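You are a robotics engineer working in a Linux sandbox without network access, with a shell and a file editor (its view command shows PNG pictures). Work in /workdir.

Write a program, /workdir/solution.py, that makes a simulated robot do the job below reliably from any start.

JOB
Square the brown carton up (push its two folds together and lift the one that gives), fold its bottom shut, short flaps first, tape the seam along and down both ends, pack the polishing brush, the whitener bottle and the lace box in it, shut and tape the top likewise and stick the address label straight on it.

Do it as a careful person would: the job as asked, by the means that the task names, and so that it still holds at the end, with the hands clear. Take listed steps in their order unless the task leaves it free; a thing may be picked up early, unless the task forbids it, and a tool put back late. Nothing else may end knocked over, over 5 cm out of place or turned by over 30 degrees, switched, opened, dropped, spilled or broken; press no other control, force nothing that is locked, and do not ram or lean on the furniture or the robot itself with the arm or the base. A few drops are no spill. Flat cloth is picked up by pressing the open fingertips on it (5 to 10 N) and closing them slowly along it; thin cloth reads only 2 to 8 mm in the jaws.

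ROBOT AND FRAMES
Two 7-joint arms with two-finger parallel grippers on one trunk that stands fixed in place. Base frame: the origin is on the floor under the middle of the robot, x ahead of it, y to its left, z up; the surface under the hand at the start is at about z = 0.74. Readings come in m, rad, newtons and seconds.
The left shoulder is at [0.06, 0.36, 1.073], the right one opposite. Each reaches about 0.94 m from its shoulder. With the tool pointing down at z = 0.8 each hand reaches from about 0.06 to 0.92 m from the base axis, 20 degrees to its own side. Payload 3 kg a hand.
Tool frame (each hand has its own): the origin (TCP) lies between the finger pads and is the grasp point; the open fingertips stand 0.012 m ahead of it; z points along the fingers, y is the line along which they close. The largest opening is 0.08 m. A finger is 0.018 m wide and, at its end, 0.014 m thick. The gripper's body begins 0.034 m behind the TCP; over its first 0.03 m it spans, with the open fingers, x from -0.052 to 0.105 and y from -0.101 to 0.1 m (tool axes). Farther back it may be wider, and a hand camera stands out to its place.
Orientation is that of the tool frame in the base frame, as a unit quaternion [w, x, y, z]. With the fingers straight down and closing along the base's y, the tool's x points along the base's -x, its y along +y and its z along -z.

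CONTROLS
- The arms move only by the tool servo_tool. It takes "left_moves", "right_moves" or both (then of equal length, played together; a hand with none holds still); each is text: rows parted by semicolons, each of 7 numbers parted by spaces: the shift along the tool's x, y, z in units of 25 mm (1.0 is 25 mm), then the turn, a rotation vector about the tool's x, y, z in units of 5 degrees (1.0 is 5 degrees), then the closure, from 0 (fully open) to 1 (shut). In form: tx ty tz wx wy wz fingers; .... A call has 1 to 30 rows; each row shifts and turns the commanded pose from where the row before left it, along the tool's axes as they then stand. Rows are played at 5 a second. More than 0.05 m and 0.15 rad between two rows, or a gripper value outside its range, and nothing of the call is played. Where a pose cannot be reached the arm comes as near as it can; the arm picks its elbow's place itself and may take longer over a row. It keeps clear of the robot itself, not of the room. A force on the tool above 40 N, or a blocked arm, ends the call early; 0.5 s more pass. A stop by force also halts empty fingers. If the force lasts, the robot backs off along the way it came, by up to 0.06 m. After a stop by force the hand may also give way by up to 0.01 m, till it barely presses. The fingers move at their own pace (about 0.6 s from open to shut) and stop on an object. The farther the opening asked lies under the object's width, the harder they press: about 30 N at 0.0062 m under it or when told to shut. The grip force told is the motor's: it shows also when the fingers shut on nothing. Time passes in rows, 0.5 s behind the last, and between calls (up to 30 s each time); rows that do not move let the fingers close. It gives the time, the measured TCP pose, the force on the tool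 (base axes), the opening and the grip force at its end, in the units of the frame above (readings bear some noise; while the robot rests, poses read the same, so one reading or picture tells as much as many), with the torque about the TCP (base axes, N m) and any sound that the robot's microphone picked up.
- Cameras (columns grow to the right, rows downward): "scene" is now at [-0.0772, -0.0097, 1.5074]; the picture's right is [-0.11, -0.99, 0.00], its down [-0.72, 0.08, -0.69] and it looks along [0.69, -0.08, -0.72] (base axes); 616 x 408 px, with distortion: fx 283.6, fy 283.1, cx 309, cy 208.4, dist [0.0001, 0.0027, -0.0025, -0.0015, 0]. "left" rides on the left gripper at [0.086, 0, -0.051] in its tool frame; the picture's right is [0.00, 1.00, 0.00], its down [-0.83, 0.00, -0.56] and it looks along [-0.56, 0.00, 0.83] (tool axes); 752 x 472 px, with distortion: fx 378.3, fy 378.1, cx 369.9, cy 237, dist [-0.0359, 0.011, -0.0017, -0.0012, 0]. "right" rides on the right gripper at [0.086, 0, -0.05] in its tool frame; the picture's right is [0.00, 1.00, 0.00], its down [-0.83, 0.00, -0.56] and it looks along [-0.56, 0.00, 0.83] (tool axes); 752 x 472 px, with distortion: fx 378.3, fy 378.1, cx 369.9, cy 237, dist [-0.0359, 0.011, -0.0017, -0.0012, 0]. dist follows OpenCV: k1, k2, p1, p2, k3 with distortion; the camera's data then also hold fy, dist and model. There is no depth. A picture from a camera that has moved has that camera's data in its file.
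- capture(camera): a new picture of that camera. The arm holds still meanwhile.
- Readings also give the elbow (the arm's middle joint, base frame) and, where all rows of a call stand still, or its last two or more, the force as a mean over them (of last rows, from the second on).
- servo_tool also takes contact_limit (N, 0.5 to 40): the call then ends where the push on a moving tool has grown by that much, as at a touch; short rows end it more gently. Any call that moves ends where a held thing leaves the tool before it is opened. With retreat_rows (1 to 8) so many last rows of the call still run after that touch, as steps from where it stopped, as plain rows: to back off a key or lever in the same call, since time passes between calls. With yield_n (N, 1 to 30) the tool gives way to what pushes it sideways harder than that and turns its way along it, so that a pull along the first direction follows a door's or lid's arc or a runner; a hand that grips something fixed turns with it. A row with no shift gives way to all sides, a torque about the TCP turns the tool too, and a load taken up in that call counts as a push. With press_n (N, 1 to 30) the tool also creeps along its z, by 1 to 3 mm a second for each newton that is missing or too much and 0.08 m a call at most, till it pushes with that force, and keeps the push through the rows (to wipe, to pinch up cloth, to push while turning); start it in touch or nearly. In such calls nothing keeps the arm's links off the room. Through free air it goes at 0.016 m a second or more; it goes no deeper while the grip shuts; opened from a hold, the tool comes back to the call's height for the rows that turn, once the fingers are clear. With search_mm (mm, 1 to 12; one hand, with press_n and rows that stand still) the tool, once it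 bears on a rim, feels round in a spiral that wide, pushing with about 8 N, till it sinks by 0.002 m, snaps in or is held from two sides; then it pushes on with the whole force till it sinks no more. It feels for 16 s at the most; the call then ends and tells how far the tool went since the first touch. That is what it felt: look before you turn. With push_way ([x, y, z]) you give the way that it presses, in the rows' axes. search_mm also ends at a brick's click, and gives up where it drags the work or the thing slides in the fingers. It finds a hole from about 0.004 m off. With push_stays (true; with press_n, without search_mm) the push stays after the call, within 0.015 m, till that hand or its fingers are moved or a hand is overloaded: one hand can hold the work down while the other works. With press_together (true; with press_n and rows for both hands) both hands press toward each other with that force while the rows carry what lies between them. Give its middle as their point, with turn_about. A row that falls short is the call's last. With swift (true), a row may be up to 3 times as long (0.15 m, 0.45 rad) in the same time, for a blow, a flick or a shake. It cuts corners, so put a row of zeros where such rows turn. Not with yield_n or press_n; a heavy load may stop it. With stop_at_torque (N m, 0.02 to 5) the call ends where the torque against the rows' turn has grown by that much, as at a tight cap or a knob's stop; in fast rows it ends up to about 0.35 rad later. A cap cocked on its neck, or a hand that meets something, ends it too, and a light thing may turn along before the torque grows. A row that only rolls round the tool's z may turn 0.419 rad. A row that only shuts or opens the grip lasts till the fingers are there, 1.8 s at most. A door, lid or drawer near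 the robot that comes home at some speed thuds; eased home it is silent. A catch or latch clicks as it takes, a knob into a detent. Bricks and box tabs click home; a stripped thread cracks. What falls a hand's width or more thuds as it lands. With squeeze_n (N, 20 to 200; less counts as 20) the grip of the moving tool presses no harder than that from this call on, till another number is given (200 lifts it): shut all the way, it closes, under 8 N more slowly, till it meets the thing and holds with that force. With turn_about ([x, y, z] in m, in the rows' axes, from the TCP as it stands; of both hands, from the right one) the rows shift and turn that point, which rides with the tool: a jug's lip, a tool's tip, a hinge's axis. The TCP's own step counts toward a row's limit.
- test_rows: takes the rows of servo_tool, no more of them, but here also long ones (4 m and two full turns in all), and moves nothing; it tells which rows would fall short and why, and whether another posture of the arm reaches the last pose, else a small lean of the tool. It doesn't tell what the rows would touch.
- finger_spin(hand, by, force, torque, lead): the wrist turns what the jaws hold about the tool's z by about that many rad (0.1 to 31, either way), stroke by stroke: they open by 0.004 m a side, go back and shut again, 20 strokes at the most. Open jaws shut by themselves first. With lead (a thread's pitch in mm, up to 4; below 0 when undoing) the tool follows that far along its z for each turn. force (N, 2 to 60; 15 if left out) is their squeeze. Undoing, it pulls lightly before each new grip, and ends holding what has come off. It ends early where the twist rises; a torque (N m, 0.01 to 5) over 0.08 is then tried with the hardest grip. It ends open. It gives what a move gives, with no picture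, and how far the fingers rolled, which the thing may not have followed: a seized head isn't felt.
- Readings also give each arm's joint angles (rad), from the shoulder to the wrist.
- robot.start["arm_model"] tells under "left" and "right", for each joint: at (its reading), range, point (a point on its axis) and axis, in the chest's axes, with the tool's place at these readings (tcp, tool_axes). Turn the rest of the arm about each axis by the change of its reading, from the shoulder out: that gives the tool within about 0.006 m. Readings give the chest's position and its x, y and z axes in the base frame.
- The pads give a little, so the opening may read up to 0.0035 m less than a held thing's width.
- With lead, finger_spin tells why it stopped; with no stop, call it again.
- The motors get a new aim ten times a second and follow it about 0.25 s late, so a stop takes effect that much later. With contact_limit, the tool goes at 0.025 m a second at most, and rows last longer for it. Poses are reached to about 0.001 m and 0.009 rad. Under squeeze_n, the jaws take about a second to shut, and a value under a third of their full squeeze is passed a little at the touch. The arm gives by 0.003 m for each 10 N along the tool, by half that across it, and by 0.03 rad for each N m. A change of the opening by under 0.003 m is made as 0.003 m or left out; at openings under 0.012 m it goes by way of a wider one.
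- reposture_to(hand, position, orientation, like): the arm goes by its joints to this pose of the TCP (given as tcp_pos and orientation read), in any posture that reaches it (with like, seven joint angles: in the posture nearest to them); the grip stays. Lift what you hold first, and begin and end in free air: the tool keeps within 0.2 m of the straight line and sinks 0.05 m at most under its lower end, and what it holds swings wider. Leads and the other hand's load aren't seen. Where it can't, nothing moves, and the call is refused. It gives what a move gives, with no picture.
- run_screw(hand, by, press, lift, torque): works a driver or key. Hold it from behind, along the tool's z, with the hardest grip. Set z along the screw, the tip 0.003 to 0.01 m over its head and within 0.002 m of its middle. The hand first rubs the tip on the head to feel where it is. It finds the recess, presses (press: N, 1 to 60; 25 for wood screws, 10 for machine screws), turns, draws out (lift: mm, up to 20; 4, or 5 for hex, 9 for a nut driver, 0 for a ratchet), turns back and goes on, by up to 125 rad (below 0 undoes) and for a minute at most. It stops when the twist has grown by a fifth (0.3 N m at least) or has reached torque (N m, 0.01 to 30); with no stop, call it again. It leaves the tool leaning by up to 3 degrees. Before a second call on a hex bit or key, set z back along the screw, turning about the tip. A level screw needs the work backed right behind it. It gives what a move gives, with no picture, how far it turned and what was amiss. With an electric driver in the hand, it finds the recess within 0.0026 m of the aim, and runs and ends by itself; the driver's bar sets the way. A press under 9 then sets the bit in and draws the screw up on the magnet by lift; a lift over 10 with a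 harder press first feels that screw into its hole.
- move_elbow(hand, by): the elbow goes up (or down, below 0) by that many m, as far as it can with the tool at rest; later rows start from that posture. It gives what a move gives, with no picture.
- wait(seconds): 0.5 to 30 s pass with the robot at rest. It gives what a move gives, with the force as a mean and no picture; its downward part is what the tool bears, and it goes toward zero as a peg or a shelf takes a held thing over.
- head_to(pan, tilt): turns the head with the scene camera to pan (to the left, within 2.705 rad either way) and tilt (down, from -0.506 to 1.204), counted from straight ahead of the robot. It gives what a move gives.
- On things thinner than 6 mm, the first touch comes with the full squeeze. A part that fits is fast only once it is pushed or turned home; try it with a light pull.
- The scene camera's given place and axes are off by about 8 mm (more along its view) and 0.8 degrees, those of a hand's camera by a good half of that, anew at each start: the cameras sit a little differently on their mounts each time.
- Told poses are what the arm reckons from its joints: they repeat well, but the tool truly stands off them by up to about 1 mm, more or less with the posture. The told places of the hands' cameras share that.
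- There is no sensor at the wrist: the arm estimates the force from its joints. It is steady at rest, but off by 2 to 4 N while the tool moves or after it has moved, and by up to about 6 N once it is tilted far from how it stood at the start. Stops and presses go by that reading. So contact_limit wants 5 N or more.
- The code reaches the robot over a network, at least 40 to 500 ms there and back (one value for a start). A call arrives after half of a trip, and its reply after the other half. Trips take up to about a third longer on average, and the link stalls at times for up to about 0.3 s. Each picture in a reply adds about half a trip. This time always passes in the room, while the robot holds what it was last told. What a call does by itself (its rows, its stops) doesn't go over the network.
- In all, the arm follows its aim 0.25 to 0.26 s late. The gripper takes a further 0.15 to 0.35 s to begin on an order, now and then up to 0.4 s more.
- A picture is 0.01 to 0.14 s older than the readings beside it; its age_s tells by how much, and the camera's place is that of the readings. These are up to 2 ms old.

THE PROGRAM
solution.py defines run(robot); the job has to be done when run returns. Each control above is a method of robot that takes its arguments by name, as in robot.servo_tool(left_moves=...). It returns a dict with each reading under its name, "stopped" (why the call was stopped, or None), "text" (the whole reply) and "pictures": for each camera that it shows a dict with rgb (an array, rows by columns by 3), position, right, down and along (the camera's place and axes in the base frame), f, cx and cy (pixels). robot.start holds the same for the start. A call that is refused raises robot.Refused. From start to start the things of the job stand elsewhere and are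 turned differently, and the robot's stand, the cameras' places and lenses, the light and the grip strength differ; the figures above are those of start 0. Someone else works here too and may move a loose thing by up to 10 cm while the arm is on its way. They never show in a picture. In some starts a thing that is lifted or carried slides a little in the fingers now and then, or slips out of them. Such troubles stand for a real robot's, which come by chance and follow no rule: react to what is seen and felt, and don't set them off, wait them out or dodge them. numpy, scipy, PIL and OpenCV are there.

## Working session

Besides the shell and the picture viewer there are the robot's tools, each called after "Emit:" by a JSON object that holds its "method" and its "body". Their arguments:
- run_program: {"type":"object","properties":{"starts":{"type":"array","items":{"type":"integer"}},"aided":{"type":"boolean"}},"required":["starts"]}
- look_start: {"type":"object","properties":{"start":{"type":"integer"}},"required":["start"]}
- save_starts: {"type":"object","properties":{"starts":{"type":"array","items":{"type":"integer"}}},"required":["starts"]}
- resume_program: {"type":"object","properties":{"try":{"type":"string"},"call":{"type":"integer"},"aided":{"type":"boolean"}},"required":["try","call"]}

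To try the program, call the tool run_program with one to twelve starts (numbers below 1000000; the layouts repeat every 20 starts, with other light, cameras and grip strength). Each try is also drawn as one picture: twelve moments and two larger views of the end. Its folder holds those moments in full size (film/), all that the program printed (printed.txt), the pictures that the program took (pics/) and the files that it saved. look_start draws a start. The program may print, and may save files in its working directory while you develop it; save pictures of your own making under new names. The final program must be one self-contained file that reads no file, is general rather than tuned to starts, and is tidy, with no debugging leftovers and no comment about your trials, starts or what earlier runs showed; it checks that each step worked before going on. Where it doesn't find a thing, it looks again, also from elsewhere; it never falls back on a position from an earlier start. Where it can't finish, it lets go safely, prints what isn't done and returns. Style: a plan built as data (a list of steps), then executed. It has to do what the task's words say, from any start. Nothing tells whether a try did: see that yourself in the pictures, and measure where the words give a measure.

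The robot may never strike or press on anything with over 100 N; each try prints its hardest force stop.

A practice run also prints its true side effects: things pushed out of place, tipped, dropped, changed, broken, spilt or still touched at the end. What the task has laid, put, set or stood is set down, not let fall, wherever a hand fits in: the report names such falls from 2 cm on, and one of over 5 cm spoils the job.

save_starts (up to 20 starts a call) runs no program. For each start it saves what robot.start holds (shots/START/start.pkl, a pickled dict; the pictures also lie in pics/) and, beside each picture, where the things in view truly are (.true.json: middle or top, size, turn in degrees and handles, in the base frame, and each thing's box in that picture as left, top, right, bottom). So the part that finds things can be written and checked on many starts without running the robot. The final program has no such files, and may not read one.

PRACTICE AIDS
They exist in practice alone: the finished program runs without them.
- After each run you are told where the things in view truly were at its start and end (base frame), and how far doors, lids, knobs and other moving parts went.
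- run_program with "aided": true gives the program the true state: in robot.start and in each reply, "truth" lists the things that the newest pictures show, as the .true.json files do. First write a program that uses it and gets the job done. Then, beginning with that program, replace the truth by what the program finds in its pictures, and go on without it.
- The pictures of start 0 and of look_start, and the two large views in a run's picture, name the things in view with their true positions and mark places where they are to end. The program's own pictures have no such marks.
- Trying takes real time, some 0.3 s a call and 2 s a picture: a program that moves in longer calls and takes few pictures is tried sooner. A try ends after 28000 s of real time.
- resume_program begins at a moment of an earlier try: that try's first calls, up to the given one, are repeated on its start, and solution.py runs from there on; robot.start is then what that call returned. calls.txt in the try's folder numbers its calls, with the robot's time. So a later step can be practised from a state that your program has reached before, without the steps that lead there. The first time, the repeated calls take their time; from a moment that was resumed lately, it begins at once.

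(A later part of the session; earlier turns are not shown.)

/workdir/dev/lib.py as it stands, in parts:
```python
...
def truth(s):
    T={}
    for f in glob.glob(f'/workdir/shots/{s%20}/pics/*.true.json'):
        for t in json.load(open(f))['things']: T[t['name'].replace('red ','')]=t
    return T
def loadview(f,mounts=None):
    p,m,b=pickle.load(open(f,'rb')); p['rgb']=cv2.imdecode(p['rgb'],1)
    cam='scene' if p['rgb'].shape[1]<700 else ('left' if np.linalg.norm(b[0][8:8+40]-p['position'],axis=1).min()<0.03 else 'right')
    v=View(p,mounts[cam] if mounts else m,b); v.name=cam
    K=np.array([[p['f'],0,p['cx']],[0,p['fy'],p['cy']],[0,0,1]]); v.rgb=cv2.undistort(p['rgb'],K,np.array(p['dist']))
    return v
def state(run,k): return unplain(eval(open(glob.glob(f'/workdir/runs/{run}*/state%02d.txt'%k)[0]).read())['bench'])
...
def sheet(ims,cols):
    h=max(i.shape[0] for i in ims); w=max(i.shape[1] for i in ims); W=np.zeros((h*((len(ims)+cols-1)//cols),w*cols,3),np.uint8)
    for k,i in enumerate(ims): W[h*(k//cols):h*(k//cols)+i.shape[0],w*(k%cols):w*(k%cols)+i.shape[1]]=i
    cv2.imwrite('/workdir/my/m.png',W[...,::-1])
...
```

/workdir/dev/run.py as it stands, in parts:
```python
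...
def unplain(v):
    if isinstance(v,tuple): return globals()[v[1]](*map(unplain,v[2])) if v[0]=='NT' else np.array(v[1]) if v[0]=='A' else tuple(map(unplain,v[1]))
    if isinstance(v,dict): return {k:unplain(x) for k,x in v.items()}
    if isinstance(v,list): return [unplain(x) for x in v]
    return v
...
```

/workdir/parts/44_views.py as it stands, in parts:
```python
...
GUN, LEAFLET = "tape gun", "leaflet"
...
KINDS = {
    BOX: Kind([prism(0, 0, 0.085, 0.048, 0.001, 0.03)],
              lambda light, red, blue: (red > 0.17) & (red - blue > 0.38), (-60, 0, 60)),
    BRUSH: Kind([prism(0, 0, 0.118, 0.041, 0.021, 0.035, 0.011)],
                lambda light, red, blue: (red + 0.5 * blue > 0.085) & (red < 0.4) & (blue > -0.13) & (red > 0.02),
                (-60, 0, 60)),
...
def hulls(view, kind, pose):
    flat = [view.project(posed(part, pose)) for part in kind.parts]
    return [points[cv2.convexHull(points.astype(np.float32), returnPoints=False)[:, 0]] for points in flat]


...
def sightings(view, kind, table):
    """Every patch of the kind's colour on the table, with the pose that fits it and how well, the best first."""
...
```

```bash
cd /workdir && cat parts/46_carton.py parts/50_ways.py
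```

```text
# ---------------------------------------------------------------- the carton

LENGTH, WIDTH, HEIGHT = 0.24, 0.17, 0.101
CARD, FLAP = 0.0035, 0.085
LYING, BOTTOM_UP, UPRIGHT = "lying", "bottom up", "upright"
RIM = {BOTTOM_UP: 0.927, UPRIGHT: 0.8445}


def face_shares(firsts, seconds):
    """Weights that turn a panel's four corners into a grid of points on it."""
    return np.array([((1 - a) * (1 - b), a * (1 - b), a * b, (1 - a) * b) for a in firsts for b in seconds])


class Carton(namedtuple("Carton", "stance x y yaw shear flaps", defaults=(90, (0, 0, 0, 0)))):
    """The carton's middle, the heading of its length, the angle between its walls and those of its upper flaps.

    Walls and flaps are counted from the front one, which lies on the side away from `across`.
    """

    @property
    def along(self):
        return heading(self.yaw)

    @property
    def across(self):
        return heading(self.yaw + 90)

    @property
    def middle(self):
        return vec(self.x, self.y, 0)

    def at(self, along, across, up):
        """A point measured from the middle of the standing carton's rim."""
        return self.middle + along * self.along + across * self.across + (RIM[self.stance] + up) * Z

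    def frame(self):
        """The middle of the tube and its axes, the last of which runs through it."""
        if self.stance == LYING:
            return (self.middle + (TABLE + CARD + WIDTH * sin(self.shear) / 2) * Z,
                    np.column_stack([self.along, Z, -self.across]))
        return self.at(0, 0, -HEIGHT / 2), np.column_stack([self.along, self.across, Z])

    def panels(self):
        """The outer faces of the walls, the upper flaps and, while they are open, the lower flaps."""
        long, short = LENGTH * X, WIDTH * heading(self.shear)
        corners = np.array([0 * X, long, long + short, short]) - (long + short) / 2
        walls, upper, lower = [], [], []
        for k, angle in enumerate(self.flaps):
            a, b = corners[k], corners[(k + 1) % 4]
            run = unit(b - a)
            out, half = cross(run, Z), (HEIGHT / 2 - CARD * (k % 2)) * Z
            walls.append(np.array([a - half, b - half, b + half, a + half]) + CARD * out)
            for flaps, way, fold in ((upper, 1, angle), (lower, -1, 0)):
                hinge = np.array([a + 0.002 * run, b - 0.002 * run]) + way * half
                hinge += CARD * (out * cos(fold) + way * Z * sin(fold))
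                flaps.append(np.vstack([hinge, hinge[::-1] + FLAP * (way * Z * cos(fold) - out * sin(fold))]))
        middle, axes = self.frame()
        return np.array(walls + upper + lower * (self.stance != UPRIGHT)) @ axes.T + middle

    def block(self):
        middle, axes = self.frame()
        own = ((self.panels() - middle) @ axes).reshape(-1, 3)
        return Block(middle + axes @ (own.min(0) + own.max(0)) / 2, axes, np.ptp(own, axis=0) / 2)

    def room(self, blocks):
        """How far the carton keeps from the blocks."""
        points = (face_shares(np.linspace(0, 1, 9), (0, 0.5, 1)) @ self.panels()).reshape(-1, 3)
        return clearance(points, 0.0, blocks)

    def numbers(self):
        return vec(self.x, self.y, self.yaw, self.shear, *self.flaps)

    def with_numbers(self, numbers):
        return Carton(self.stance, *numbers[:4], tuple(numbers[4:]))


def edge_pieces(view, carton):
    """The visible pieces of the carton's edges, as a function that gives five points of each for any such carton."""
    panels = carton.panels()
    picks = []
    for p, flat in enumerate(view.project(panels)):
        for k in range(4):
            hinge = k % 2 == 0 if p < 4 else k == 0
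            if not hinge or (4 <= p < 8 and carton.flaps[p - 4] > 40) or (p < 4 and k == 0 and carton.stance == UPRIGHT):
                count = round(np.linalg.norm(flat[k] - flat[(k + 1) % 4]) / 16)
                picks += [(p, k, (n + np.linspace(0.1, 0.9, 5)) / count) for n in range(count)]
    p, k, share = (np.array(column) for column in zip(*picks))

    def points(panels):
        return panels[p, k][:, None] + share[..., None] * (panels[p, (k + 1) % 4] - panels[p, k])[:, None]

    marks, eye = points(panels), view.camera()[0]
    visible = view.shows(marks).all(1)
    sight = (eye - marks) / np.linalg.norm(eye - marks, axis=2, keepdims=True)
    for a, b, _, d in panels:
        inverse = np.linalg.inv(np.column_stack([b - a, d - a, unit(cross(b - a, d - a))]))
        own, way = (marks - a) @ inverse.T, sight @ inverse.T
        far = -own[..., 2] / (way[..., 2] + 1e-9)
        hit = own[..., :2] + far[..., None] * way[..., :2]
        visible &= ((far > 0.002) & (np.abs(hit - 0.5) < 0.495).all(2)).sum(1) < 2
    p, k, share = p[visible], k[visible], share[visible]
    return (lambda other: points(other.panels())), p


def normals_of(pixels):
    run = pixels[..., -1, :] - pixels[..., 0, :]
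    return run[..., ::-1] * (1, -1) / (np.linalg.norm(run, axis=-1, keepdims=True) + 1e-9)


def edge_strength(view, pixels, normals):
    """From 0 to 1, how much of an edge the picture shows along each piece."""
    step = view.sample(view.tone, pixels + normals[..., None, :]) - view.sample(view.tone, pixels - normals[..., None, :])
    mean = np.linalg.norm(step.mean(-2), axis=-1)
    return mean / (mean + 0.08)


def carton_scores(view, carton, shifts):
    """How well the picture's edges and colours bear out the carton, for each of some shifts."""
    marks = edge_pieces(view, carton)[0](carton)[:, ::2]
    faces = (face_shares((0.08, 0.5, 0.92), (0.15, 0.85)) @ carton.panels()).reshape(-1, 3)
    faces = faces[view.shows(faces)]
    if min(len(marks), len(faces)) < 8:
        return np.zeros(len(shifts))
    pixels = view.project(marks + shifts[:, None, None])
    return (np.minimum(edge_strength(view, pixels, normals_of(pixels)) / 0.62, 1).mean(1)
            + 0.6 * view.sample(view.card, view.project(faces + shifts[:, None])).mean(1)) / 1.6


def search_carton(view, guesses, reach):
    """The few best of the guesses, each shifted by up to a reach to where it fits the picture best."""
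    steps = np.arange(-reach, reach + 0.001, 0.005)
    shifts = np.array([(x, y, 0) for x in steps for y in steps])
    rated = []
    for guess in guesses:
        scores = carton_scores(view, guess, shifts)
        x, y, _ = shifts[scores.argmax()]
        rated.append((scores.max(), guess._replace(x=guess.x + x, y=guess.y + y)))
    return [guess for _, guess in sorted(rated, key=lambda pair: -pair[0])[:4]]


def refine_carton(view, carton, spread):
    """Draws the carton's edges onto the picture's. Gives the carton and how well it then fits."""
    prior = carton.numbers()
    for reach in (4, 2.5, 2):
        points, _ = edge_pieces(view, carton)
        pixels = view.project(points(carton))
        normals = normals_of(pixels)
        offsets = np.arange(-reach, reach + 0.1, 0.25)
        profile = edge_strength(view, pixels + offsets[:, None, None, None] * normals[:, None], normals)
        best = (profile / (1 - profile) * np.exp(-0.5 * (offsets[:, None] / reach) ** 2)).argmax(0)
        weight = profile[best, np.arange(len(best))] * (best > 0) * (best < len(offsets) - 1)
        found = (pixels[:, 2] * normals).sum(1) + offsets[best]

        def residuals(numbers):
            miss = (view.project(points(carton.with_numbers(numbers))[:, 2]) * normals).sum(1) - found
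            return np.concatenate([2 * weight * np.sign(miss) * np.sqrt(np.log1p(miss ** 2)), (numbers - prior) / spread])

        carton = carton.with_numbers(least_squares(residuals, carton.numbers(), x_scale=spread, max_nfev=8).x)
    return carton, carton_scores(view, carton, np.zeros((1, 3)))[0]

# ---------------------------------------------------------------- ways to set the carton up

def shut_tips(point, normal, R):
    """The pose in which the shut fingertips touch a surface at a point."""
    own = np.abs(normal @ R)
    return placed(point + normal * (0.009 * own[0] + 0.014 * own[1]), R, TIP * Z, 0.0)


def with_hover(poses, height, gap=None):
    """The poses, begun and ended from above."""
    return [shifted(poses[0], height * Z, gap), *poses, shifted(poses[-1], height * Z, gap)]


def glide(first, last, steps):
    """Cartons evenly spaced from after the first up to the last."""
    return [first.with_numbers(first.numbers() + (last.numbers() - first.numbers()) * k / steps)
            for k in range(1, steps + 1)]


def dragging_ways(path, hand):
    """The shut fingers press on the flat carton and draw it along."""
    end = -1 if hand == "left" else 1
    return [Way(with_hover([placed(c.middle + end * 0.09 * c.along + (TABLE + 0.003) * Z,
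                                   tool_axes(-Z, turn(Z, yaw) @ c.along * end), TIP * Z, 0.0) for c in path], 0.1))
            for yaw in (0, 60, -60, 90, -90)]


def opening_ways(carton, hand):
    """The fingertips' edges push the two folds together; the right one follows its fold up and back."""
    outward, lean = (-carton.along, 6) if hand == "left" else (carton.along, 8)
    R = tool_axes(leaning(outward, lean), -carton.along)
    poses = []
    for shear, apart in ((2, 0.019), (2, 0), *((a, 0) for a in (5, 8, 14, 21, 30, 40, 50, 60, 70, 80, 89, 75, 60, 45, 35, 25)),
                         (25, 0.012)):
        squeeze = np.interp(shear, (2, 10, 30), (0.007, 0.005, 0.001)) - apart
        fold = np.interp(shear, (2, 90), (0, 0.03)) - (LENGTH + WIDTH) / 2
        if hand == "left":
            stop = max(CARD * sin(shear), (CARD - 0.0612 * cos(shear)) / sin(shear) + 0.0368)
            along, up = fold - stop + squeeze, 0.003
        else:
            along, up = fold + LENGTH + WIDTH * cos(shear) - squeeze, 0.003 + WIDTH * sin(shear)
        edge = vec(-0.009 if hand == "left" else 0.009, 0, TIP)
        poses.append(placed(carton.middle + along * carton.along + (TABLE + up) * Z, R, edge, 0.0))
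    return [Way(with_hover(poses, 0.11))]


def standing_ways(carton, goal):
    """One finger hooks under the upper layer's near flap; the hand tips the tube up, pinches it and sets it down."""
    span = HEIGHT + 2 * FLAP
    pivot = carton.middle + carton.across * span / 2 + TABLE * Z
    lip = -carton.across * span + (CARD + WIDTH * sin(carton.shear)) * Z
    drag = goal.at(0, WIDTH * sin(goal.shear) / 2, FLAP) - (pivot + turn(-carton.along, 90) @ lip)
    ways = []
    for camera in (1, -1):
        for pitch in (40, 50):
            def hold(angle, gap, by=0.0 * Z):
                R = tool_axes(leaning(-carton.across, 90 - max(angle, pitch)), -camera * carton.along)
                return placed(pivot + turn(-carton.along, angle) @ lip + by, R, vec(0, -camera * gap / 2, -0.013), gap)

            poses = [hold(0, 0.05, by) for by in (0.1 * Z - 0.06 * carton.across, -0.01 * Z - 0.04 * carton.across, -0.01 * Z)]
            poses += [hold(angle, 0.05) for angle in (0, 10, 20, 28, 35)]
            poses += [hold(35, gap) for gap in (0.04, 0.03, 0.02, 0.01, 0)]
            poses += [hold(35 + 55 * k, 0, k * (drag + 0.008 * Z)) for k in np.linspace(0, 1, 7)[1:]]
            poses += [hold(90, 0, drag)]
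            poses += [poses[-1]._replace(gap=0.04), shifted(poses[-1], 0.1 * Z, 0.04)]
            ways.append(Way(poses, cost=0.02 * (pitch - 40)))
    return ways


def pinching_ways(path, lifts, hand):
    """The hand pinches a short flap of the standing carton and goes along with it through a path."""
    ways = []
    for end in (1, -1):
        for camera in (1, -1):
            poses = []
            for carton, lift in zip(path, lifts):
                run = heading(carton.yaw + carton.shear)
                point = carton.at(end * LENGTH / 2, 0, 0.06 + lift) + end * cross(run, Z) * CARD / 2
                poses.append(Pose(point, tool_axes(-Z, camera * run), 0.0))
            poses = [poses[0]._replace(gap=0.045), *poses, poses[-1]._replace(gap=0.045)]
            ways.append(Way(with_hover(poses, 0.07), end if hand == "left" else -end))
    return ways


# ---------------------------------------------------------------- ways to shut and tape it

def short_flap_ways(carton, hand):
    """The open hand's inner finger folds a short flap in and down, then creases it against its wall."""
    line = [(-0.025, 0.125), (-0.025, 0.065), (-0.01, 0.065), (0.015, 0.055), (0.03, 0.04), (0.04, 0.02), (0.042, 0),
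            (0.042, -0.038), (0.026, -0.038), (0.042, -0.038), (0.042, 0.02), (0.03, 0.125)]
    ways = []
    for end in (1, -1):
        out = end * carton.along
        for side in (1, -1):
            R = tool_axes(-Z, side * carton.across * cos(20) + out * sin(20))
            inner = vec(0, -0.047 * np.sign(R[:, 1] @ out), TIP)
            poses = [placed(carton.at(end * (LENGTH / 2 - d), 0, z - 0.004), R, inner, OPEN) for d, z in line]
            ways.append(Way(poses, end if hand == "left" else -end))
    return ways


def long_flap_ways(carton, hand):
    """The shut fingers push a long flap over from outside, press it and lift off."""
    line = [(0, 0.125, 0.03), (0, 0.066, 0.03), (0, 0.066, 0.004), (15, 0.066, 0), (35, 0.06, 0), (60, 0.052, 0),
            (78, 0.045, 0), (92, 0.042, 0), (50, 0.052, 0.004), (25, 0.08, 0.02), (0, 0.125, 0.03)]
    ways = []
    for side in (1, -1):
        out = side * carton.across
        holds = [(tool_axes(leaning(out, lean), turn(Z, yaw) @ out), 0.004 * abs(lean - 20) + 0.003 * abs(yaw))
                 for lean in (0, 15, 30, 45) for yaw in (-30, 0, 30)]
        for end in (1, -1):
            for skew in (0, 30, 60):
                towards = end * carton.along * cos(skew) + out * sin(skew)
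                holds.append((tool_axes(leaning(towards, 24), towards), 0.15))
        for R, cost in holds:
            poses = []
            for angle, radius, off in line:
                normal = out * cos(angle) + Z * sin(angle)
                point = carton.at(0, side * WIDTH / 2, 0) + radius * (Z * cos(angle) - out * sin(angle))
                poses.append(shut_tips(point + normal * (CARD + off), normal, R))
            ways.append(Way(poses, side if hand == "left" else -side, cost))
    return ways


Grip = namedtuple("Grip", "point axes")
ROLLER, ROLLER_RADIUS = vec(0.142, -0.0495, 0.77), 0.012
GUN_GRIPS = [Grip(vec(-0.046, -0.017, 0.77), tool_axes(leaning(-X, tilt), camera * X))
             for camera, tilt in ((-1, 0), (1, 0), (1, 25))]
HANDOVER, RESUME = 5, 8


def carried(grip, balls):
    """A thing's balls in the axes of the tool that holds it."""
    return np.array([(centre - grip.point) @ grip.axes for centre, _ in balls]), np.array([r for _, r in balls])


def gun_load(grip):
    level = ROLLER[2] * Z
    balls = [(level + vec(0.036, 0.01, 0) + 0.028 * heading(a), 0.031) for a in range(0, 360, 60)]
    balls += [(ROLLER + z * Z, 0.013) for z in (-0.015, 0.015)] + [(level + vec(0.105, -0.028, 0), 0.026)]
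    return carried(grip, balls + [(level + vec(x, -0.017, 0), 0.018) for x in (-0.08, -0.11, -0.138)])


def tape_ways(carton, grip):
    """The gun's roller runs up one end wall, along the seam and down the other end wall."""
    end, r = LENGTH / 2 + CARD, ROLLER_RADIUS
    wall, top = end + r - 0.013, r - 0.009
    ways = []
    for way in (1, -1):
        travel = way * carton.along
        for first, last, cost in ((-15, 55, 0), (3, 46, 0.25)):
            line = [(-end - 0.05, 0.04, first), (-end - 0.03, -0.062, first), (-wall, -0.062, first),
                    (-wall, -0.004, first), (-end + 0.003, top, first / 2), (-0.06, top, 8), (-0.02, top, 16),
                    (0.02, top, 24), (0.06, top, 33), (end - 0.003, top, 46), (wall, -0.004, last), (wall, -0.064, last),
                    (end + 0.03, -0.06, last), (end + 0.07, 0.06, 35)]
            poses = []
            for along, up, lean in line:
                x, y = leaning(travel, lean), leaning(-travel, 90 + lean)
                axes = np.column_stack([x, y, cross(x, y)])
                roller = carton.at(way * along, 0, 0.0015 + up)
                poses.append(Pose(roller + axes @ (grip.point - ROLLER), axes @ grip.axes, 0.0))
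            ways.append(Way(poses, way, cost, grip))
    return ways


def holding_ways(carton, spots, gap, height):
    """Both fingertips come down on the shut top at one of some spots, side by side across the seam's way."""
    ways = []
    for along, across in spots:
        for camera in (1, -1):
            for lean in (0, 20, 38, -20, -38):
                for roll in (0, 20, -20) if gap == 0 else (0,):
                    R = turn(carton.along, roll) @ tool_axes(leaning(carton.along, lean), camera * carton.along)
                    pose = shut_tips(carton.at(along, across, 0.0015), Z, R)._replace(gap=gap)
                    ways.append(Way([shifted(pose, height * Z), pose], cost=0.003 * abs(roll)))
    return ways


def turning_ways(carton, goal, hand):
    """Each hand's spread fingertips press on an end wall; together they lift the carton and roll it over."""
    height = RIM[BOTTOM_UP] - 0.075, RIM[UPRIGHT] - HEIGHT + 0.075
    ways = []
    for end in (1, -1):
        for sense in (1, -1):
            for first, last in ((35, 40), (20, 40), (35, 28)):
                def clamp(share, roll, lean, z, off):
                    at = carton.numbers()[:3] * (1 - share) + (goal.numbers()[:3] - (0, 0, 180)) * share
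                    along = heading(at[2])
                    R = turn(along, sense * roll) @ tool_axes(leaning(end * along, 90 - lean), Z)
                    point = vec(at[0], at[1], z) + end * along * (LENGTH / 2 + CARD + off)
                    return placed(point, R, vec(0.009 * np.clip(lean / 8, -1, 1), 0, TIP), 0.06)

                poses = [clamp(0, 0, first, height[0] + 0.1, 0.05), clamp(0, 0, first, height[0], 0.02),
                         clamp(0, 0, first, height[0], -0.004)]
                poses += [clamp(np.clip(roll / 120 - 0.25, 0, 1), roll, lean, 0.93, -0.004) for roll, lean in zip(
                    range(0, 181, 30), first * vec(1, 0.8, 0.4, 0, 0, 0, 0) - last * vec(0, 0, 0, 0, 0.4, 0.8, 1))]
                poses += [clamp(1, 180, -last, height[1] + up, off)
                          for up, off in ((0.02, -0.004), (-0.001, -0.004), (0, 0.02), (0.12, 0.05))]
                ways.append(Way(poses, (sense, end if hand == "left" else -end), 0.005 * (75 - first - last)))
    return ways
```

```bash
cd /workdir && cat parts/60_bench.py parts/70_steps.py parts/80_plan.py dev/run.py mk.py dev/lib.py dev/scenes.py
```

```text
# ---------------------------------------------------------------- what is known of the workplace

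CAMERA = vec(0.086, 0, -0.05)


def blocks_of(name, pose):
    """Blocks that cover a thing where it stands."""
    def block(x, y, yaw, length, width, height):
        return upright_block(posed(vec(x, y, 0), pose), pose[2] + yaw, length, width, TABLE, TABLE + height)

    if name == GUN:
        return ([block(0.036, 0.011, yaw, 0.104, 0.06, 0.058) for yaw in (0, 60, 120)]
                + [block(-0.088, -0.017, 0, 0.135, 0.035, 0.048), block(0.115, -0.03, -30, 0.09, 0.04, 0.058)])
    if name == LEAFLET:
        axes = turn(Z, pose[2]) @ turn(Y, 19)
        return [Block(posed(TABLE * Z, pose) + axes @ vec(0.08, 0, 0.14), axes, vec(0.08, 0.21, 0.145))]
    return [block(*{BOX: (0, 0, 0, 0.085, 0.048, 0.03), BRUSH: (0, 0, 0, 0.12, 0.042, 0.038),
                    BOTTLE: (0, 0, 0, 0.04, 0.04, 0.071), LABEL: (0.014, 0, 0, 0.142, 0.12, 0.076)}[name])]


def looking_ways(target, gap):
    """The hand's camera circles over a point."""
    ways = []
    for first in range(0, 360, 45):
        poses = []
        for azimuth in range(first, first + 151, 30):
            R = tool_axes(leaning(heading(azimuth), -17), heading(azimuth))
            poses.append(placed(target - 0.34 * leaning(heading(azimuth), 17), R, CAMERA, gap))
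        ways.append(Way(poses))
    return ways


class Bench:
    """The robot's knowledge of the table and what is on it, and the means to keep that up to date."""

    def __init__(self, robot):
        self.robot = robot
        self.hands = Hands(robot)
        self.planner = self.hands.planner
        self.mounts = {camera: np.zeros(6) for camera in ("scene", *HANDS)}
        self.table, self.fixed, self.carton = None, [], None
        self.things = {}

    @property
    def edge(self):
        return self.table.centre[0] - self.table.half[0]

    def blocks(self, *without):
        """Everything that is not to be touched."""
        return self.fixed + [block for name, pose in self.things.items() if name not in without
                             for block in blocks_of(name, pose)]

    def everything(self):
        return self.blocks() + ([self.carton.block()] if self.carton else [])

    def view(self, camera="scene"):
        return View(self.robot.capture(camera=camera)["pictures"][camera], self.mounts[camera], self.hands.all_balls())

    def sight(self, view, name, near=None, seen=0.7):
        """The best sighting of a thing, or None."""
        for s in sightings(view, KINDS[name], self.table):
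            if s.match > 0.55 and s.seen > seen and (near is None or math.dist(s.pose[:2], near[:2]) < 0.16):
                return s
        return None

    def note_room(self, view):
        """Walls behind and to the right of the table, cupboards behind the robot, and the leaflets."""
        self.table = table_top(view)
        right = self.table.centre[1] - self.table.half[1]
        self.fixed = [upright_block((self.edge + 1.2, 0), 0, 1, 4, 0, 2.5),
                      upright_block((0.5, right - 0.52), 0, 4, 1, 0, 2.5),
                      upright_block((self.edge - 0.96, right - 0.05), 0, 1, 1, 0, 2.5)]
        for s in sightings(view, KINDS[LEAFLET], self.table):
            if s.match > 0.55 and s.seen > 0.2 and s.pose[0] > self.edge + 0.25:
                self.fixed += blocks_of(LEAFLET, s.pose)

    def aim_head(self, pan=0.0, tilt=0.0):
        self.hands.now = self.robot.head_to(pan=math.atan2(-0.1, self.edge + 0.3) + pan,
                                            tilt=math.atan2(0.7, self.edge + 0.28) + tilt)

    def prepare(self, ways, bulk=(), without=()):
        """Chooses a way for each hand and brings the hands to their beginnings."""
        choices = self.choose(ways, bulk, without)[0]
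        if not choices:
            raise Trouble("the arms cannot reach there")
        self.hands.take_up(choices, self.everything())
        return {h: choice.way for h, choice in choices.items()}

    def choose(self, ways, bulk=(), without=(), each=12):
        """The best choice for each hand and its merit, or None."""
        rated = {}
        for h in ways:
            rated[h] = self.planner.rate(h, ways[h], self.blocks(*without), bulk, self.hands.load[h], each)
            if not rated[h]:
                return None, 0
        if len(rated) == 2:
            return self.planner.pair(rated["left"], rated["right"])
        return {h: rated[h][0]}, rated[h][0].merit

    def fit_carton(self, view, guesses, reach, spread):
        fits = [refine_carton(view, guess, spread) for guess in search_carton(view, guesses, reach)]
        return max(fits, key=lambda fit: fit[1], default=(None, 0))

# ---------------------------------------------------------------- the steps

def find_things(bench):
    """Finds the loose things with the head's camera, turning the head where one is missing."""
    seen = {}
    for pan, tilt in ((0, 0), (0.3, 0), (-0.3, 0), (0, 0.25), (0, -0.25)):
        bench.aim_head(pan, tilt)
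        view = bench.view()
        if not seen:
            bench.note_room(view)
        for name in (*GOODS, LABEL, GUN):
            if not seen.get(name):
                seen[name] = bench.sight(view, name, seen=0.5)
        if all(seen.values()):
            if pan or tilt:
                bench.aim_head()
            bench.things = {name: s.pose for name, s in seen.items()}
            return seen
    raise Trouble("not found: " + ", ".join(name for name in seen if not seen[name]))


def survey(bench):
    """Finds everything, and sets the three cameras right against each other on the loose things."""
    hands = bench.hands
    bench.note_room(View(bench.robot.start["pictures"]["scene"], bench.mounts["scene"], hands.all_balls()))
    hands.park(HANDS, bench.blocks())
    seen = {name: [s] for name, s in find_things(bench).items()}
    for hand, names in (("left", (*GOODS, LABEL)), ("right", (GUN,))):
        places = np.array([bench.things[name][:2] for name in names])
        target = vec(*(places.min(0) + places.max(0)) / 2, TABLE + 0.04)
        poses = bench.prepare({hand: looking_ways(target, OPEN)})[hand].poses
        for part in (poses[:1], poses[1:4], poses[4:]):
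            hands.move(hand, *part, swing=0.145, hold=1)
            view = bench.view(hand)
            for name in names:
                seen[name] += filter(None, [bench.sight(view, name, bench.things[name])])
        hands.park([hand], bench.blocks())
    view = bench.view()
    for name, first in list(bench.things.items()):
        again = bench.sight(view, name, first, seen=0.5)
        if len(seen[name]) < 3 or not again or math.dist(again.pose[:2], first[:2]) > 0.008:
            del seen[name]
            continue
        period = 360 if name == GUN else 180
        seen[name] = [s._replace(pose=vec(*s.pose[:2], first[2] + wrap(s.pose[2] - first[2], period)))
                      for s in seen[name] + [again]]
    if GUN not in seen or len(seen) < 3:
        raise Trouble("too few things were seen from all sides")
    poses = calibrate(seen, bench.mounts)
    bench.things = {name: poses[name] if name in poses else getattr(bench.sight(view, name, seen=0.5), "pose", pose)
                    for name, pose in bench.things.items()}
    bench.note_room(view)
    between_y = (bench.things[LABEL][1] + bench.things[GUN][1]) / 2
    guesses = [Carton(LYING, bench.edge + 0.2, between_y, yaw, 2) for yaw in range(-135, -44, 3)]
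    bench.carton, score = bench.fit_carton(view, guesses, 0.16, vec(0.02, 0.02, 5, 0.3, 0.3, 0.3, 0.3, 0.3))
    if score < 0.7:
        raise Trouble("the flat carton is not to be seen")

# ---------------------------------------------------------------- the plan

PLAN = [
    ("find the things", survey, ()),
]


# ---- development harness
import pickle,base64,time,traceback,json
np.set_printoptions(precision=3,suppress=True,linewidth=200)
class Proxy:
    def __init__(s,r): s.r=r; s.start=r.start; s.Refused=r.Refused; s.T={}; s.log=open('log.txt','w'); s.t=r.start.get('time_s',0)
    def __getattr__(s,n):
        f=getattr(s.r,n)
        def g(**k):
            o=f(**k); s.t=o.get('time_s',s.t)
            if o.get('truth'): s.T={t['name']:t for t in o['truth']}
            extra=[l for l in o['text'].split('\n') if l and not l.startswith(("left","right","chest","head","time_s","truth"))]
            print('%.1f'%s.t,n,{a:(b.count(';')+1 if isinstance(b,str) and 'moves' in a else b) for a,b in k.items() if a not in('position','orientation','like')},*('%s p%s F%s g%.4f'%(h[0],o.get(h+'_tcp_pos'),o.get(h+'_contact_force'),o.get(h+'_finger_gap',0)) for h in HANDS if n!='capture'),str(extra)[:300] if n!='capture' else brief(s.T),file=s.log,flush=True)
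            return o
        return g
def brief(T):
    c=T.get("brown carton",{})
    return '%s %s/%s '%(c.get('centre'),c.get('yaw'),c.get('tilt'))+" ".join("".join(w[0] for w in n.split()[2:]).upper()+"=%.0f"%t["now"] for n,t in T.items() if ("flap" in n and abs(t["now"])>2) or "left wall" in n)
def cs(c): return c and '%s %.4f %.4f yaw %.1f sh %.1f fl %s'%(c.stance,c.x,c.y,c.yaw,c.shear,np.round(c.flaps))
def plain(v):
    if isinstance(v,tuple) and hasattr(v,'_fields'): return ('NT',type(v).__name__,[plain(x) for x in v])
    if isinstance(v,np.ndarray): return ('A',v.tolist())
    if isinstance(v,dict): return {k:plain(x) for k,x in v.items()}
    if isinstance(v,list): return [plain(x) for x in v]
    if isinstance(v,tuple): return ('T',[plain(x) for x in v])
    if isinstance(v,np.generic): return v.item()
    return v
def unplain(v):
    if isinstance(v,tuple): return globals()[v[1]](*map(unplain,v[2])) if v[0]=='NT' else np.array(v[1]) if v[0]=='A' else tuple(map(unplain,v[1]))
    if isinstance(v,dict): return {k:unplain(x) for k,x in v.items()}
    if isinstance(v,list): return [unplain(x) for x in v]
    return v
def save(b,k):
    st={a:v for a,v in vars(b).items() if a not in('robot','hands','planner')}
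    open('state%02d.txt'%k,'w').write(repr(dict(t=b.robot.t,bench=plain(st),aim=plain(b.hands.aim),load=plain(b.hands.load),model=b.robot.start['arm_model'])))
def restore(robot,S):
    robot.start['arm_model']=S['model']
    if 'left_tcp_pos' not in robot.start or 'chest position' not in robot.start: robot.start.update(robot.wait(seconds=0.5))
    b=Bench(robot); vars(b).update(unplain(S['bench'])); b.hands.aim=unplain(S['aim'])
    b.hands.load={h:(np.array(l[0]).reshape(-1,3),np.array(l[1])) for h,l in unplain(S['load']).items()}
    return b
_View=View.__init__
def _view(self,picture,mount,balls,n=[0]):
    _View(self,picture,mount,balls); n[0]+=1
    pickle.dump(({k:(cv2.imencode('.png',v)[1] if k=='rgb' else v) for k,v in picture.items()},mount.copy(),balls),open('view%03d.pkl'%n[0],'wb'))
View.__init__=_view
def run(robot):
    robot=Proxy(robot)
    b=restore(robot,STATE) if STATE else Bench(robot)
    for k,(text,act,args) in list(enumerate(PLAN))[FIRST:LAST]:
        t0,c0=time.time(),time.process_time()
        print('##',k,text,file=robot.log,flush=True)
        try: ok=carry_out(b,text,act,args) if RETRY else (act(b,*args),True)[1]
        except Exception as e:
            ok=False; print('FAILED',k,text,repr(e)[:300],[f'{f.name}:{f.lineno}' for f in traceback.extract_tb(e.__traceback__)][1:6])
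        print(k,text[:22],'t=%.0f real %.0f cpu %.0f'%(robot.t,time.time()-t0,time.process_time()-c0),cs(b.carton),'|',brief(robot.T))
        if not ok:
            robot.capture(camera='scene'); return
        save(b,k+1)
#!/usr/bin/env python3
# mk.py [from RUN] FIRST LAST [retry] [extra.py] : development solution.py
import sys,glob,re,py_compile,os
os.chdir('/workdir'); a=sys.argv[1:]; state='None'
if a[0]=='from':
    run=glob.glob('runs/%s*'%a[1])[0]; a=a[2:]
    state=open(glob.glob(run+'/**/state%02d.txt'%int(a[0]),recursive=True)[0]).read(); t=eval(state)['t']
    L=[l for l in open(run+'/calls.txt') if re.search(r'(?<![\d.])%s(?!\d)'%re.escape('%.1f'%t),l[:40])]
    print(run,t,[l[:60] for l in L])
src=''.join(open(f).read() for f in sorted(glob.glob('parts/[0-8]*.py')))+open('dev/run.py').read()
src+='\nFIRST,LAST,RETRY=%s,%s,%s\nSTATE=%s\n'%(a[0],a[1],'retry' in a,state)
for x in a[2:]:
    if x.endswith('.py'): src+=open(x).read()
open('solution.py','w').write(src); py_compile.compile('solution.py',doraise=True)
import pickle,json,glob,sys,time
exec(''.join(open(f).read() for f in sorted(glob.glob('/workdir/parts/[0-8]*.py'))))
np.set_printoptions(precision=3,suppress=True,linewidth=220)
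_r=open('/workdir/dev/run.py').read()
exec(_r[_r.index('def cs('):_r.index('def save(')])
def truth(s):
    T={}
    for f in glob.glob(f'/workdir/shots/{s%20}/pics/*.true.json'):
        for t in json.load(open(f))['things']: T[t['name'].replace('red ','')]=t
    return T
def loadview(f,mounts=None):
    p,m,b=pickle.load(open(f,'rb')); p['rgb']=cv2.imdecode(p['rgb'],1)
    cam='scene' if p['rgb'].shape[1]<700 else ('left' if np.linalg.norm(b[0][8:8+40]-p['position'],axis=1).min()<0.03 else 'right')
    v=View(p,mounts[cam] if mounts else m,b); v.name=cam
    K=np.array([[p['f'],0,p['cx']],[0,p['fy'],p['cy']],[0,0,1]]); v.rgb=cv2.undistort(p['rgb'],K,np.array(p['dist']))
    return v
def state(run,k): return unplain(eval(open(glob.glob(f'/workdir/runs/{run}*/state%02d.txt'%k)[0]).read())['bench'])
def up(v,z): return cv2.resize(v.rgb,None,fx=z,fy=z,interpolation=cv2.INTER_CUBIC)
def px(q,z): return ((q+.5)*z-.5).round().astype(np.int32)
def draw(v,im,c,z,col=(0,255,0)):
    for q in v.project(edge_pieces(v,c)[0](c)): cv2.line(im,tuple(px(q[0],z)),tuple(px(q[-1],z)),col)
def sheet(ims,cols):
    h=max(i.shape[0] for i in ims); w=max(i.shape[1] for i in ims); W=np.zeros((h*((len(ims)+cols-1)//cols),w*cols,3),np.uint8)
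    for k,i in enumerate(ims): W[h*(k//cols):h*(k//cols)+i.shape[0],w*(k%cols):w*(k%cols)+i.shape[1]]=i
    cv2.imwrite('/workdir/my/m.png',W[...,::-1])
class Fake:
    def __init__(s,d): s.start=d
def scene(s):
    b=Bench(Fake(pickle.load(open(f'/workdir/shots/{s}/start.pkl','rb')))); vars(b).update(unplain(pickle.load(open('/workdir/my/scenes.pkl','rb'))[s])); return b
# build rough bench states for all 20 layouts from the start pictures
exec(open('/workdir/dev/lib.py').read())
out={}
for s in range(20):
    d=pickle.load(open(f'/workdir/shots/{s}/start.pkl','rb')); b=Bench(Fake(d)); T=truth(s)
    v=View(d['pictures']['scene'],b.mounts['scene'],b.hands.all_balls()); b.note_room(v)
    seen={n:b.sight(v,n,seen=0.4) for n in (*GOODS,LABEL,GUN)}
    def res(m):
        b.mounts['scene'][:]=m
        return np.concatenate([m/0.01]+[misfit(v,KINDS[n],vec(*T[n]['centre'][:2],f.pose[2]),f.outline)*0.3 for n,f in seen.items() if n in T])
    res(least_squares(res,np.zeros(6),x_scale=0.01,loss='soft_l1').x)
    v=View(d['pictures']['scene'],b.mounts['scene'],b.hands.all_balls()); b.note_room(v)
    b.things={n:b.sight(v,n,seen=0.4).pose for n in seen}
    G=[Carton(LYING,b.edge+0.2,(b.things[LABEL][1]+b.things[GUN][1])/2,y,2) for y in range(-126,-55,3)]
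    b.carton,sc=b.fit_carton(v,G,0.16,vec(.02,.02,5,.3,.3,.3,.3,.3))
    print(s,'%.3f'%b.edge,len(b.fixed),[np.round(x.centre[:2],2) for x in b.fixed[3:]],cs(b.carton)[:32],'%.2f'%sc,b.things[GUN])
    out[s]=plain({a:v for a,v in vars(b).items() if a not in('robot','hands','planner')})
pickle.dump(out,open('/workdir/my/scenes.pkl','wb'))
```

```bash
cd /workdir && ls runs/031_start7 runs/031_start7/* | head -50; cat > dev/p7.py <<'E'
exec(open('/workdir/dev/lib.py').read())
ims=[]
for s in (0,3,7,8,10,12,18,19):
    st=state('031_start%d/'%s if 0 else '031_start%d'%s,1) if 0 else unplain(eval(open(glob.glob(f'/workdir/runs/031_start{s}/**/state01.txt',recursive=True)[0]).read())['bench'])
    f=sorted(glob.glob(f'/workdir/runs/031_start{s}/**/view*.pkl',recursive=True))[-1]
    v=loadview(f,st['mounts']); im=v.rgb.copy()
    S=sightings(v,KINDS[LEAFLET],st['table'])
    print(s,'edge %.2f'%(st['table'].centre[0]-st['table'].half[0]),[(np.round(x.pose,3),round(x.match,2),round(x.seen,2)) for x in S],[ (t['centre'],t.get('yaw')) for n,t in truth(s).items() if 'leaflet' in n])
    for x in S:
        for h in hulls(v,KINDS[LEAFLET],x.pose): cv2.polylines(im,[h.round().astype(np.int32)],True,(255,0,0))
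    ims.append(im)
sheet(ims,3)
E
python3 dev/p7.py
```

```text
runs/031_start7/calls.txt
runs/031_start7/film.png
runs/031_start7/log.txt
runs/031_start7/printed.txt
runs/031_start7/solution.py
runs/031_start7/state01.txt
runs/031_start7/view001.pkl
runs/031_start7/view002.pkl
runs/031_start7/view003.pkl
runs/031_start7/view004.pkl
runs/031_start7/view005.pkl
runs/031_start7/view006.pkl
runs/031_start7/view007.pkl
runs/031_start7/view008.pkl
runs/031_start7/view009.pkl

runs/031_start7:
calls.txt
film
film.png
log.txt
pics
printed.txt
solution.py
state01.txt
view001.pkl
view002.pkl
view003.pkl
view004.pkl
view005.pkl
view006.pkl
view007.pkl
view008.pkl
view009.pkl

runs/031_start7/film:
00_0s.png
01_6s.png
02_6s.png
03_6s.png
04_11s.png
05_19s.png
06_24s.png
07_30s.png
08_37s.png
09_37s.png
10_40s.png
11_40s.png

runs/031_start7/pics:
0 edge 0.38 [(array([ 0.808, -0.286, -4.048]), np.float64(0.95), np.float64(0.49)), (array([0.829, 0.499, 0.014]), np.float64(0.92), np.float64(0.44)), (array([  0.443,   0.644, -24.816]), np.float64(0.53), np.float64(0.88)), (array([  0.483,   0.325, -85.324]), np.float64(0.27), np.float64(1.1)), (array([  0.52,   0.29, -90.52]), np.float64(0.26), np.float64(1.08)), (array([  0.517,   0.414, -90.019]), np.float64(0.09), np.float64(0.98)), (array([  0.532,   0.364, 128.154]), np.float64(0.05), np.float64(1.04)), (array([  0.575,   0.553, -53.876]), np.float64(0.05), np.float64(1.0)), (array([   0.529,    0.184, -176.026]), np.float64(0.03), np.float64(1.03)), (array([   0.52 ,    0.408, -179.961]), np.float64(0.03), np.float64(1.03)), (array([ 0.274,  0.197, 90.283]), np.float64(0.02), np.float64(0.3))] []
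3 edge 0.24 [(array([0.673, 0.447, 0.093]), np.float64(0.94), np.float64(0.49)), (array([ 0.685, -0.466,  3.146]), np.float64(0.89), np.float64(0.47)), (array([  0.341,   0.259, -90.35 ]), np.float64(0.5), np.float64(1.24)), (array([  0.363,   0.616, -29.228]), np.float64(0.42), np.float64(0.95)), (array([  0.17 ,   0.307, -89.86 ]), np.float64(0.34), np.float64(0.4)), (array([  0.396,   0.365, -89.936]), np.float64(0.13), np.float64(1.02)), (array([  0.179,   0.352, -89.999]), np.float64(0.22), np.float64(0.39)), (array([  0.176,   0.399, -90.181]), np.float64(0.14), np.float64(0.38)), (array([  0.163,   0.421, -90.036]), np.float64(0.13), np.float64(0.33)), (array([  0.178,   0.369, -88.122]), np.float64(0.1), np.float64(0.39)), (array([ 0.172,  0.103, 89.873]), np.float64(0.07), np.float64(0.36))] []
7 edge 0.29 [(array([0.722, 0.586, 0.619]), np.float64(0.93), np.float64(0.48)), (array([ 0.748, -0.225, -1.81 ]), np.float64(0.96), np.float64(0.43)), (array([  0.347,   0.707, -17.604]), np.float64(0.54), np.float64(0.78)), (array([  0.192,   0.353, -88.297]), np.float64(0.16), np.float64(0.33)), (array([  0.205,   0.424, -89.456]), np.float64(0.12), np.float64(0.34)), (array([  0.205,   0.469, -89.267]), np.float64(0.11), np.float64(0.31)), (array([  0.201,   0.442, -88.285]), np.float64(0.07), np.float64(0.33)), (array([  0.47 ,   0.617, 176.356]), np.float64(0.03), np.float64(0.9)), (array([   0.426,    0.289, -174.864]), np.float64(0.03), np.float64(1.04)), (array([ 0.416,  0.444, 89.805]), np.float64(0.02), np.float64(0.84))] [([0.837, -0.228, 0.873], -92.0)]
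8 edge 0.24 [(array([0.672, 0.536, 0.619]), np.float64(0.92), np.float64(0.5)), (array([ 0.73 , -0.237,  1.177]), np.float64(0.99), np.float64(0.38)), (array([  0.254,   0.467, 113.022]), np.float64(0.55), np.float64(0.33)), (array([  0.37 ,   0.357, -90.108]), np.float64(0.15), np.float64(0.98)), (array([  0.166,   0.351, -89.623]), np.float64(0.25), np.float64(0.36)), (array([  0.391,   0.426, -89.461]), np.float64(0.09), np.float64(0.99)), (array([  0.173,   0.395, -89.446]), np.float64(0.16), np.float64(0.37)), (array([  0.179,   0.418, -89.425]), np.float64(0.16), np.float64(0.36)), (array([  0.397,   0.441, -90.067]), np.float64(0.08), np.float64(0.99)), (array([  0.301,   0.463, -90.187]), np.float64(0.07), np.float64(0.61)), (array([ 0.407,  0.608, 88.115]), np.float64(0.02), np.float64(0.5))] [([0.817, -0.237, 0.873], -89.0)]
10 edge 0.24 [(array([0.666, 0.528, 0.176]), np.float64(0.93), np.float64(0.49)), (array([ 0.71 , -0.198,  8.014]), np.float64(0.93), np.float64(0.41)), (array([  0.181,   0.345, -89.996]), np.float64(0.21), np.float64(0.39)), (array([  0.395,   0.359, -89.8  ]), np.float64(0.11), np.float64(1.01)), (array([  0.65 ,   0.679, -90.641]), np.float64(0.16), np.float64(0.47)), (array([  0.169,   0.39 , -89.82 ]), np.float64(0.15), np.float64(0.36)), (array([  0.182,   0.362, -88.11 ]), np.float64(0.12), np.float64(0.4)), (array([  0.173,   0.412, -89.452]), np.float64(0.12), np.float64(0.36)), (array([  0.393,   0.43 , -91.647]), np.float64(0.06), np.float64(0.99)), (array([  0.172,   0.452, -87.768]), np.float64(0.08), np.float64(0.31)), (array([  0.372,   0.475, -89.993]), np.float64(0.01), np.float64(0.83))] []
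12 edge 0.24 [(array([  0.665,  -0.14 , -16.281]), np.float64(0.94), np.float64(0.52)), (array([0.666, 0.586, 0.632]), np.float64(0.93), np.float64(0.5)), (array([  0.247,   0.444, 114.146]), np.float64(0.38), np.float64(0.33)), (array([  0.178,   0.354, -89.804]), np.float64(0.18), np.float64(0.38)), (array([  0.171,   0.377, -89.851]), np.float64(0.15), np.float64(0.36)), (array([  0.168,   0.399, -89.803]), np.float64(0.15), np.float64(0.35)), (array([  0.169,   0.421, -89.53 ]), np.float64(0.14), np.float64(0.34)), (array([  0.169,   0.464, -88.706]), np.float64(0.11), np.float64(0.28)), (array([  0.167,   0.437, -87.651]), np.float64(0.09), np.float64(0.32)), (array([   0.424,    0.487, -176.95 ]), np.float64(0.03), np.float64(0.95)), (array([ 0.406,  0.626, 88.059]), np.float64(0.02), np.float64(0.41))] [([0.759, -0.167, 0.873], -107.0)]
18 edge 0.24 [(array([ 0.656, -0.23 ,  3.913]), np.float64(0.9), np.float64(0.53)), (array([0.665, 0.587, 0.477]), np.float64(0.94), np.float64(0.5)), (array([  0.165,   0.357, -89.796]), np.float64(0.19), np.float64(0.36)), (array([  0.175,   0.38 , -89.738]), np.float64(0.16), np.float64(0.38)), (array([  0.174,   0.403, -89.867]), np.float64(0.14), np.float64(0.37)), (array([0.269, 0.361, 3.944]), np.float64(0.07), np.float64(0.94)), (array([  0.173,   0.425, -90.012]), np.float64(0.11), np.float64(0.34)), (array([  0.171,   0.443, -88.453]), np.float64(0.09), np.float64(0.31)), (array([   0.423,    0.48 , -179.621]), np.float64(0.03), np.float64(0.87)), (array([ 0.561,  0.588, 90.988]), np.float64(0.02), np.float64(0.64)), (array([ 0.407,  0.62 , 89.436]), np.float64(0.04), np.float64(0.29))] [([0.751, -0.227, 0.873], -86.0)]
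19 edge 0.48 [(array([ 0.893, -0.329, -9.179]), np.float64(0.96), np.float64(0.5)), (array([0.93 , 0.498, 0.308]), np.float64(0.91), np.float64(0.42)), (array([  0.523,   0.663, -26.199]), np.float64(0.48), np.float64(0.91)), (array([  0.745,   0.345, -88.532]), np.float64(0.23), np.float64(1.08)), (array([  0.766,   0.379, -88.886]), np.float64(0.19), np.float64(0.98)), (array([  0.63 ,   0.742, 139.147]), np.float64(0.13), np.float64(0.71)), (array([  0.778,   0.52 , -89.346]), np.float64(0.08), np.float64(0.9)), (array([  0.59,   0.45, -90.47]), np.float64(0.07), np.float64(0.95)), (array([  0.574,   0.488, -91.806]), np.float64(0.06), np.float64(0.92)), (array([ 0.78 ,  0.413, 89.857]), np.float64(0.04), np.float64(0.86)), (array([ 0.784,  0.556, 90.931]), np.float64(0.03), np.float64(0.81))] []
```

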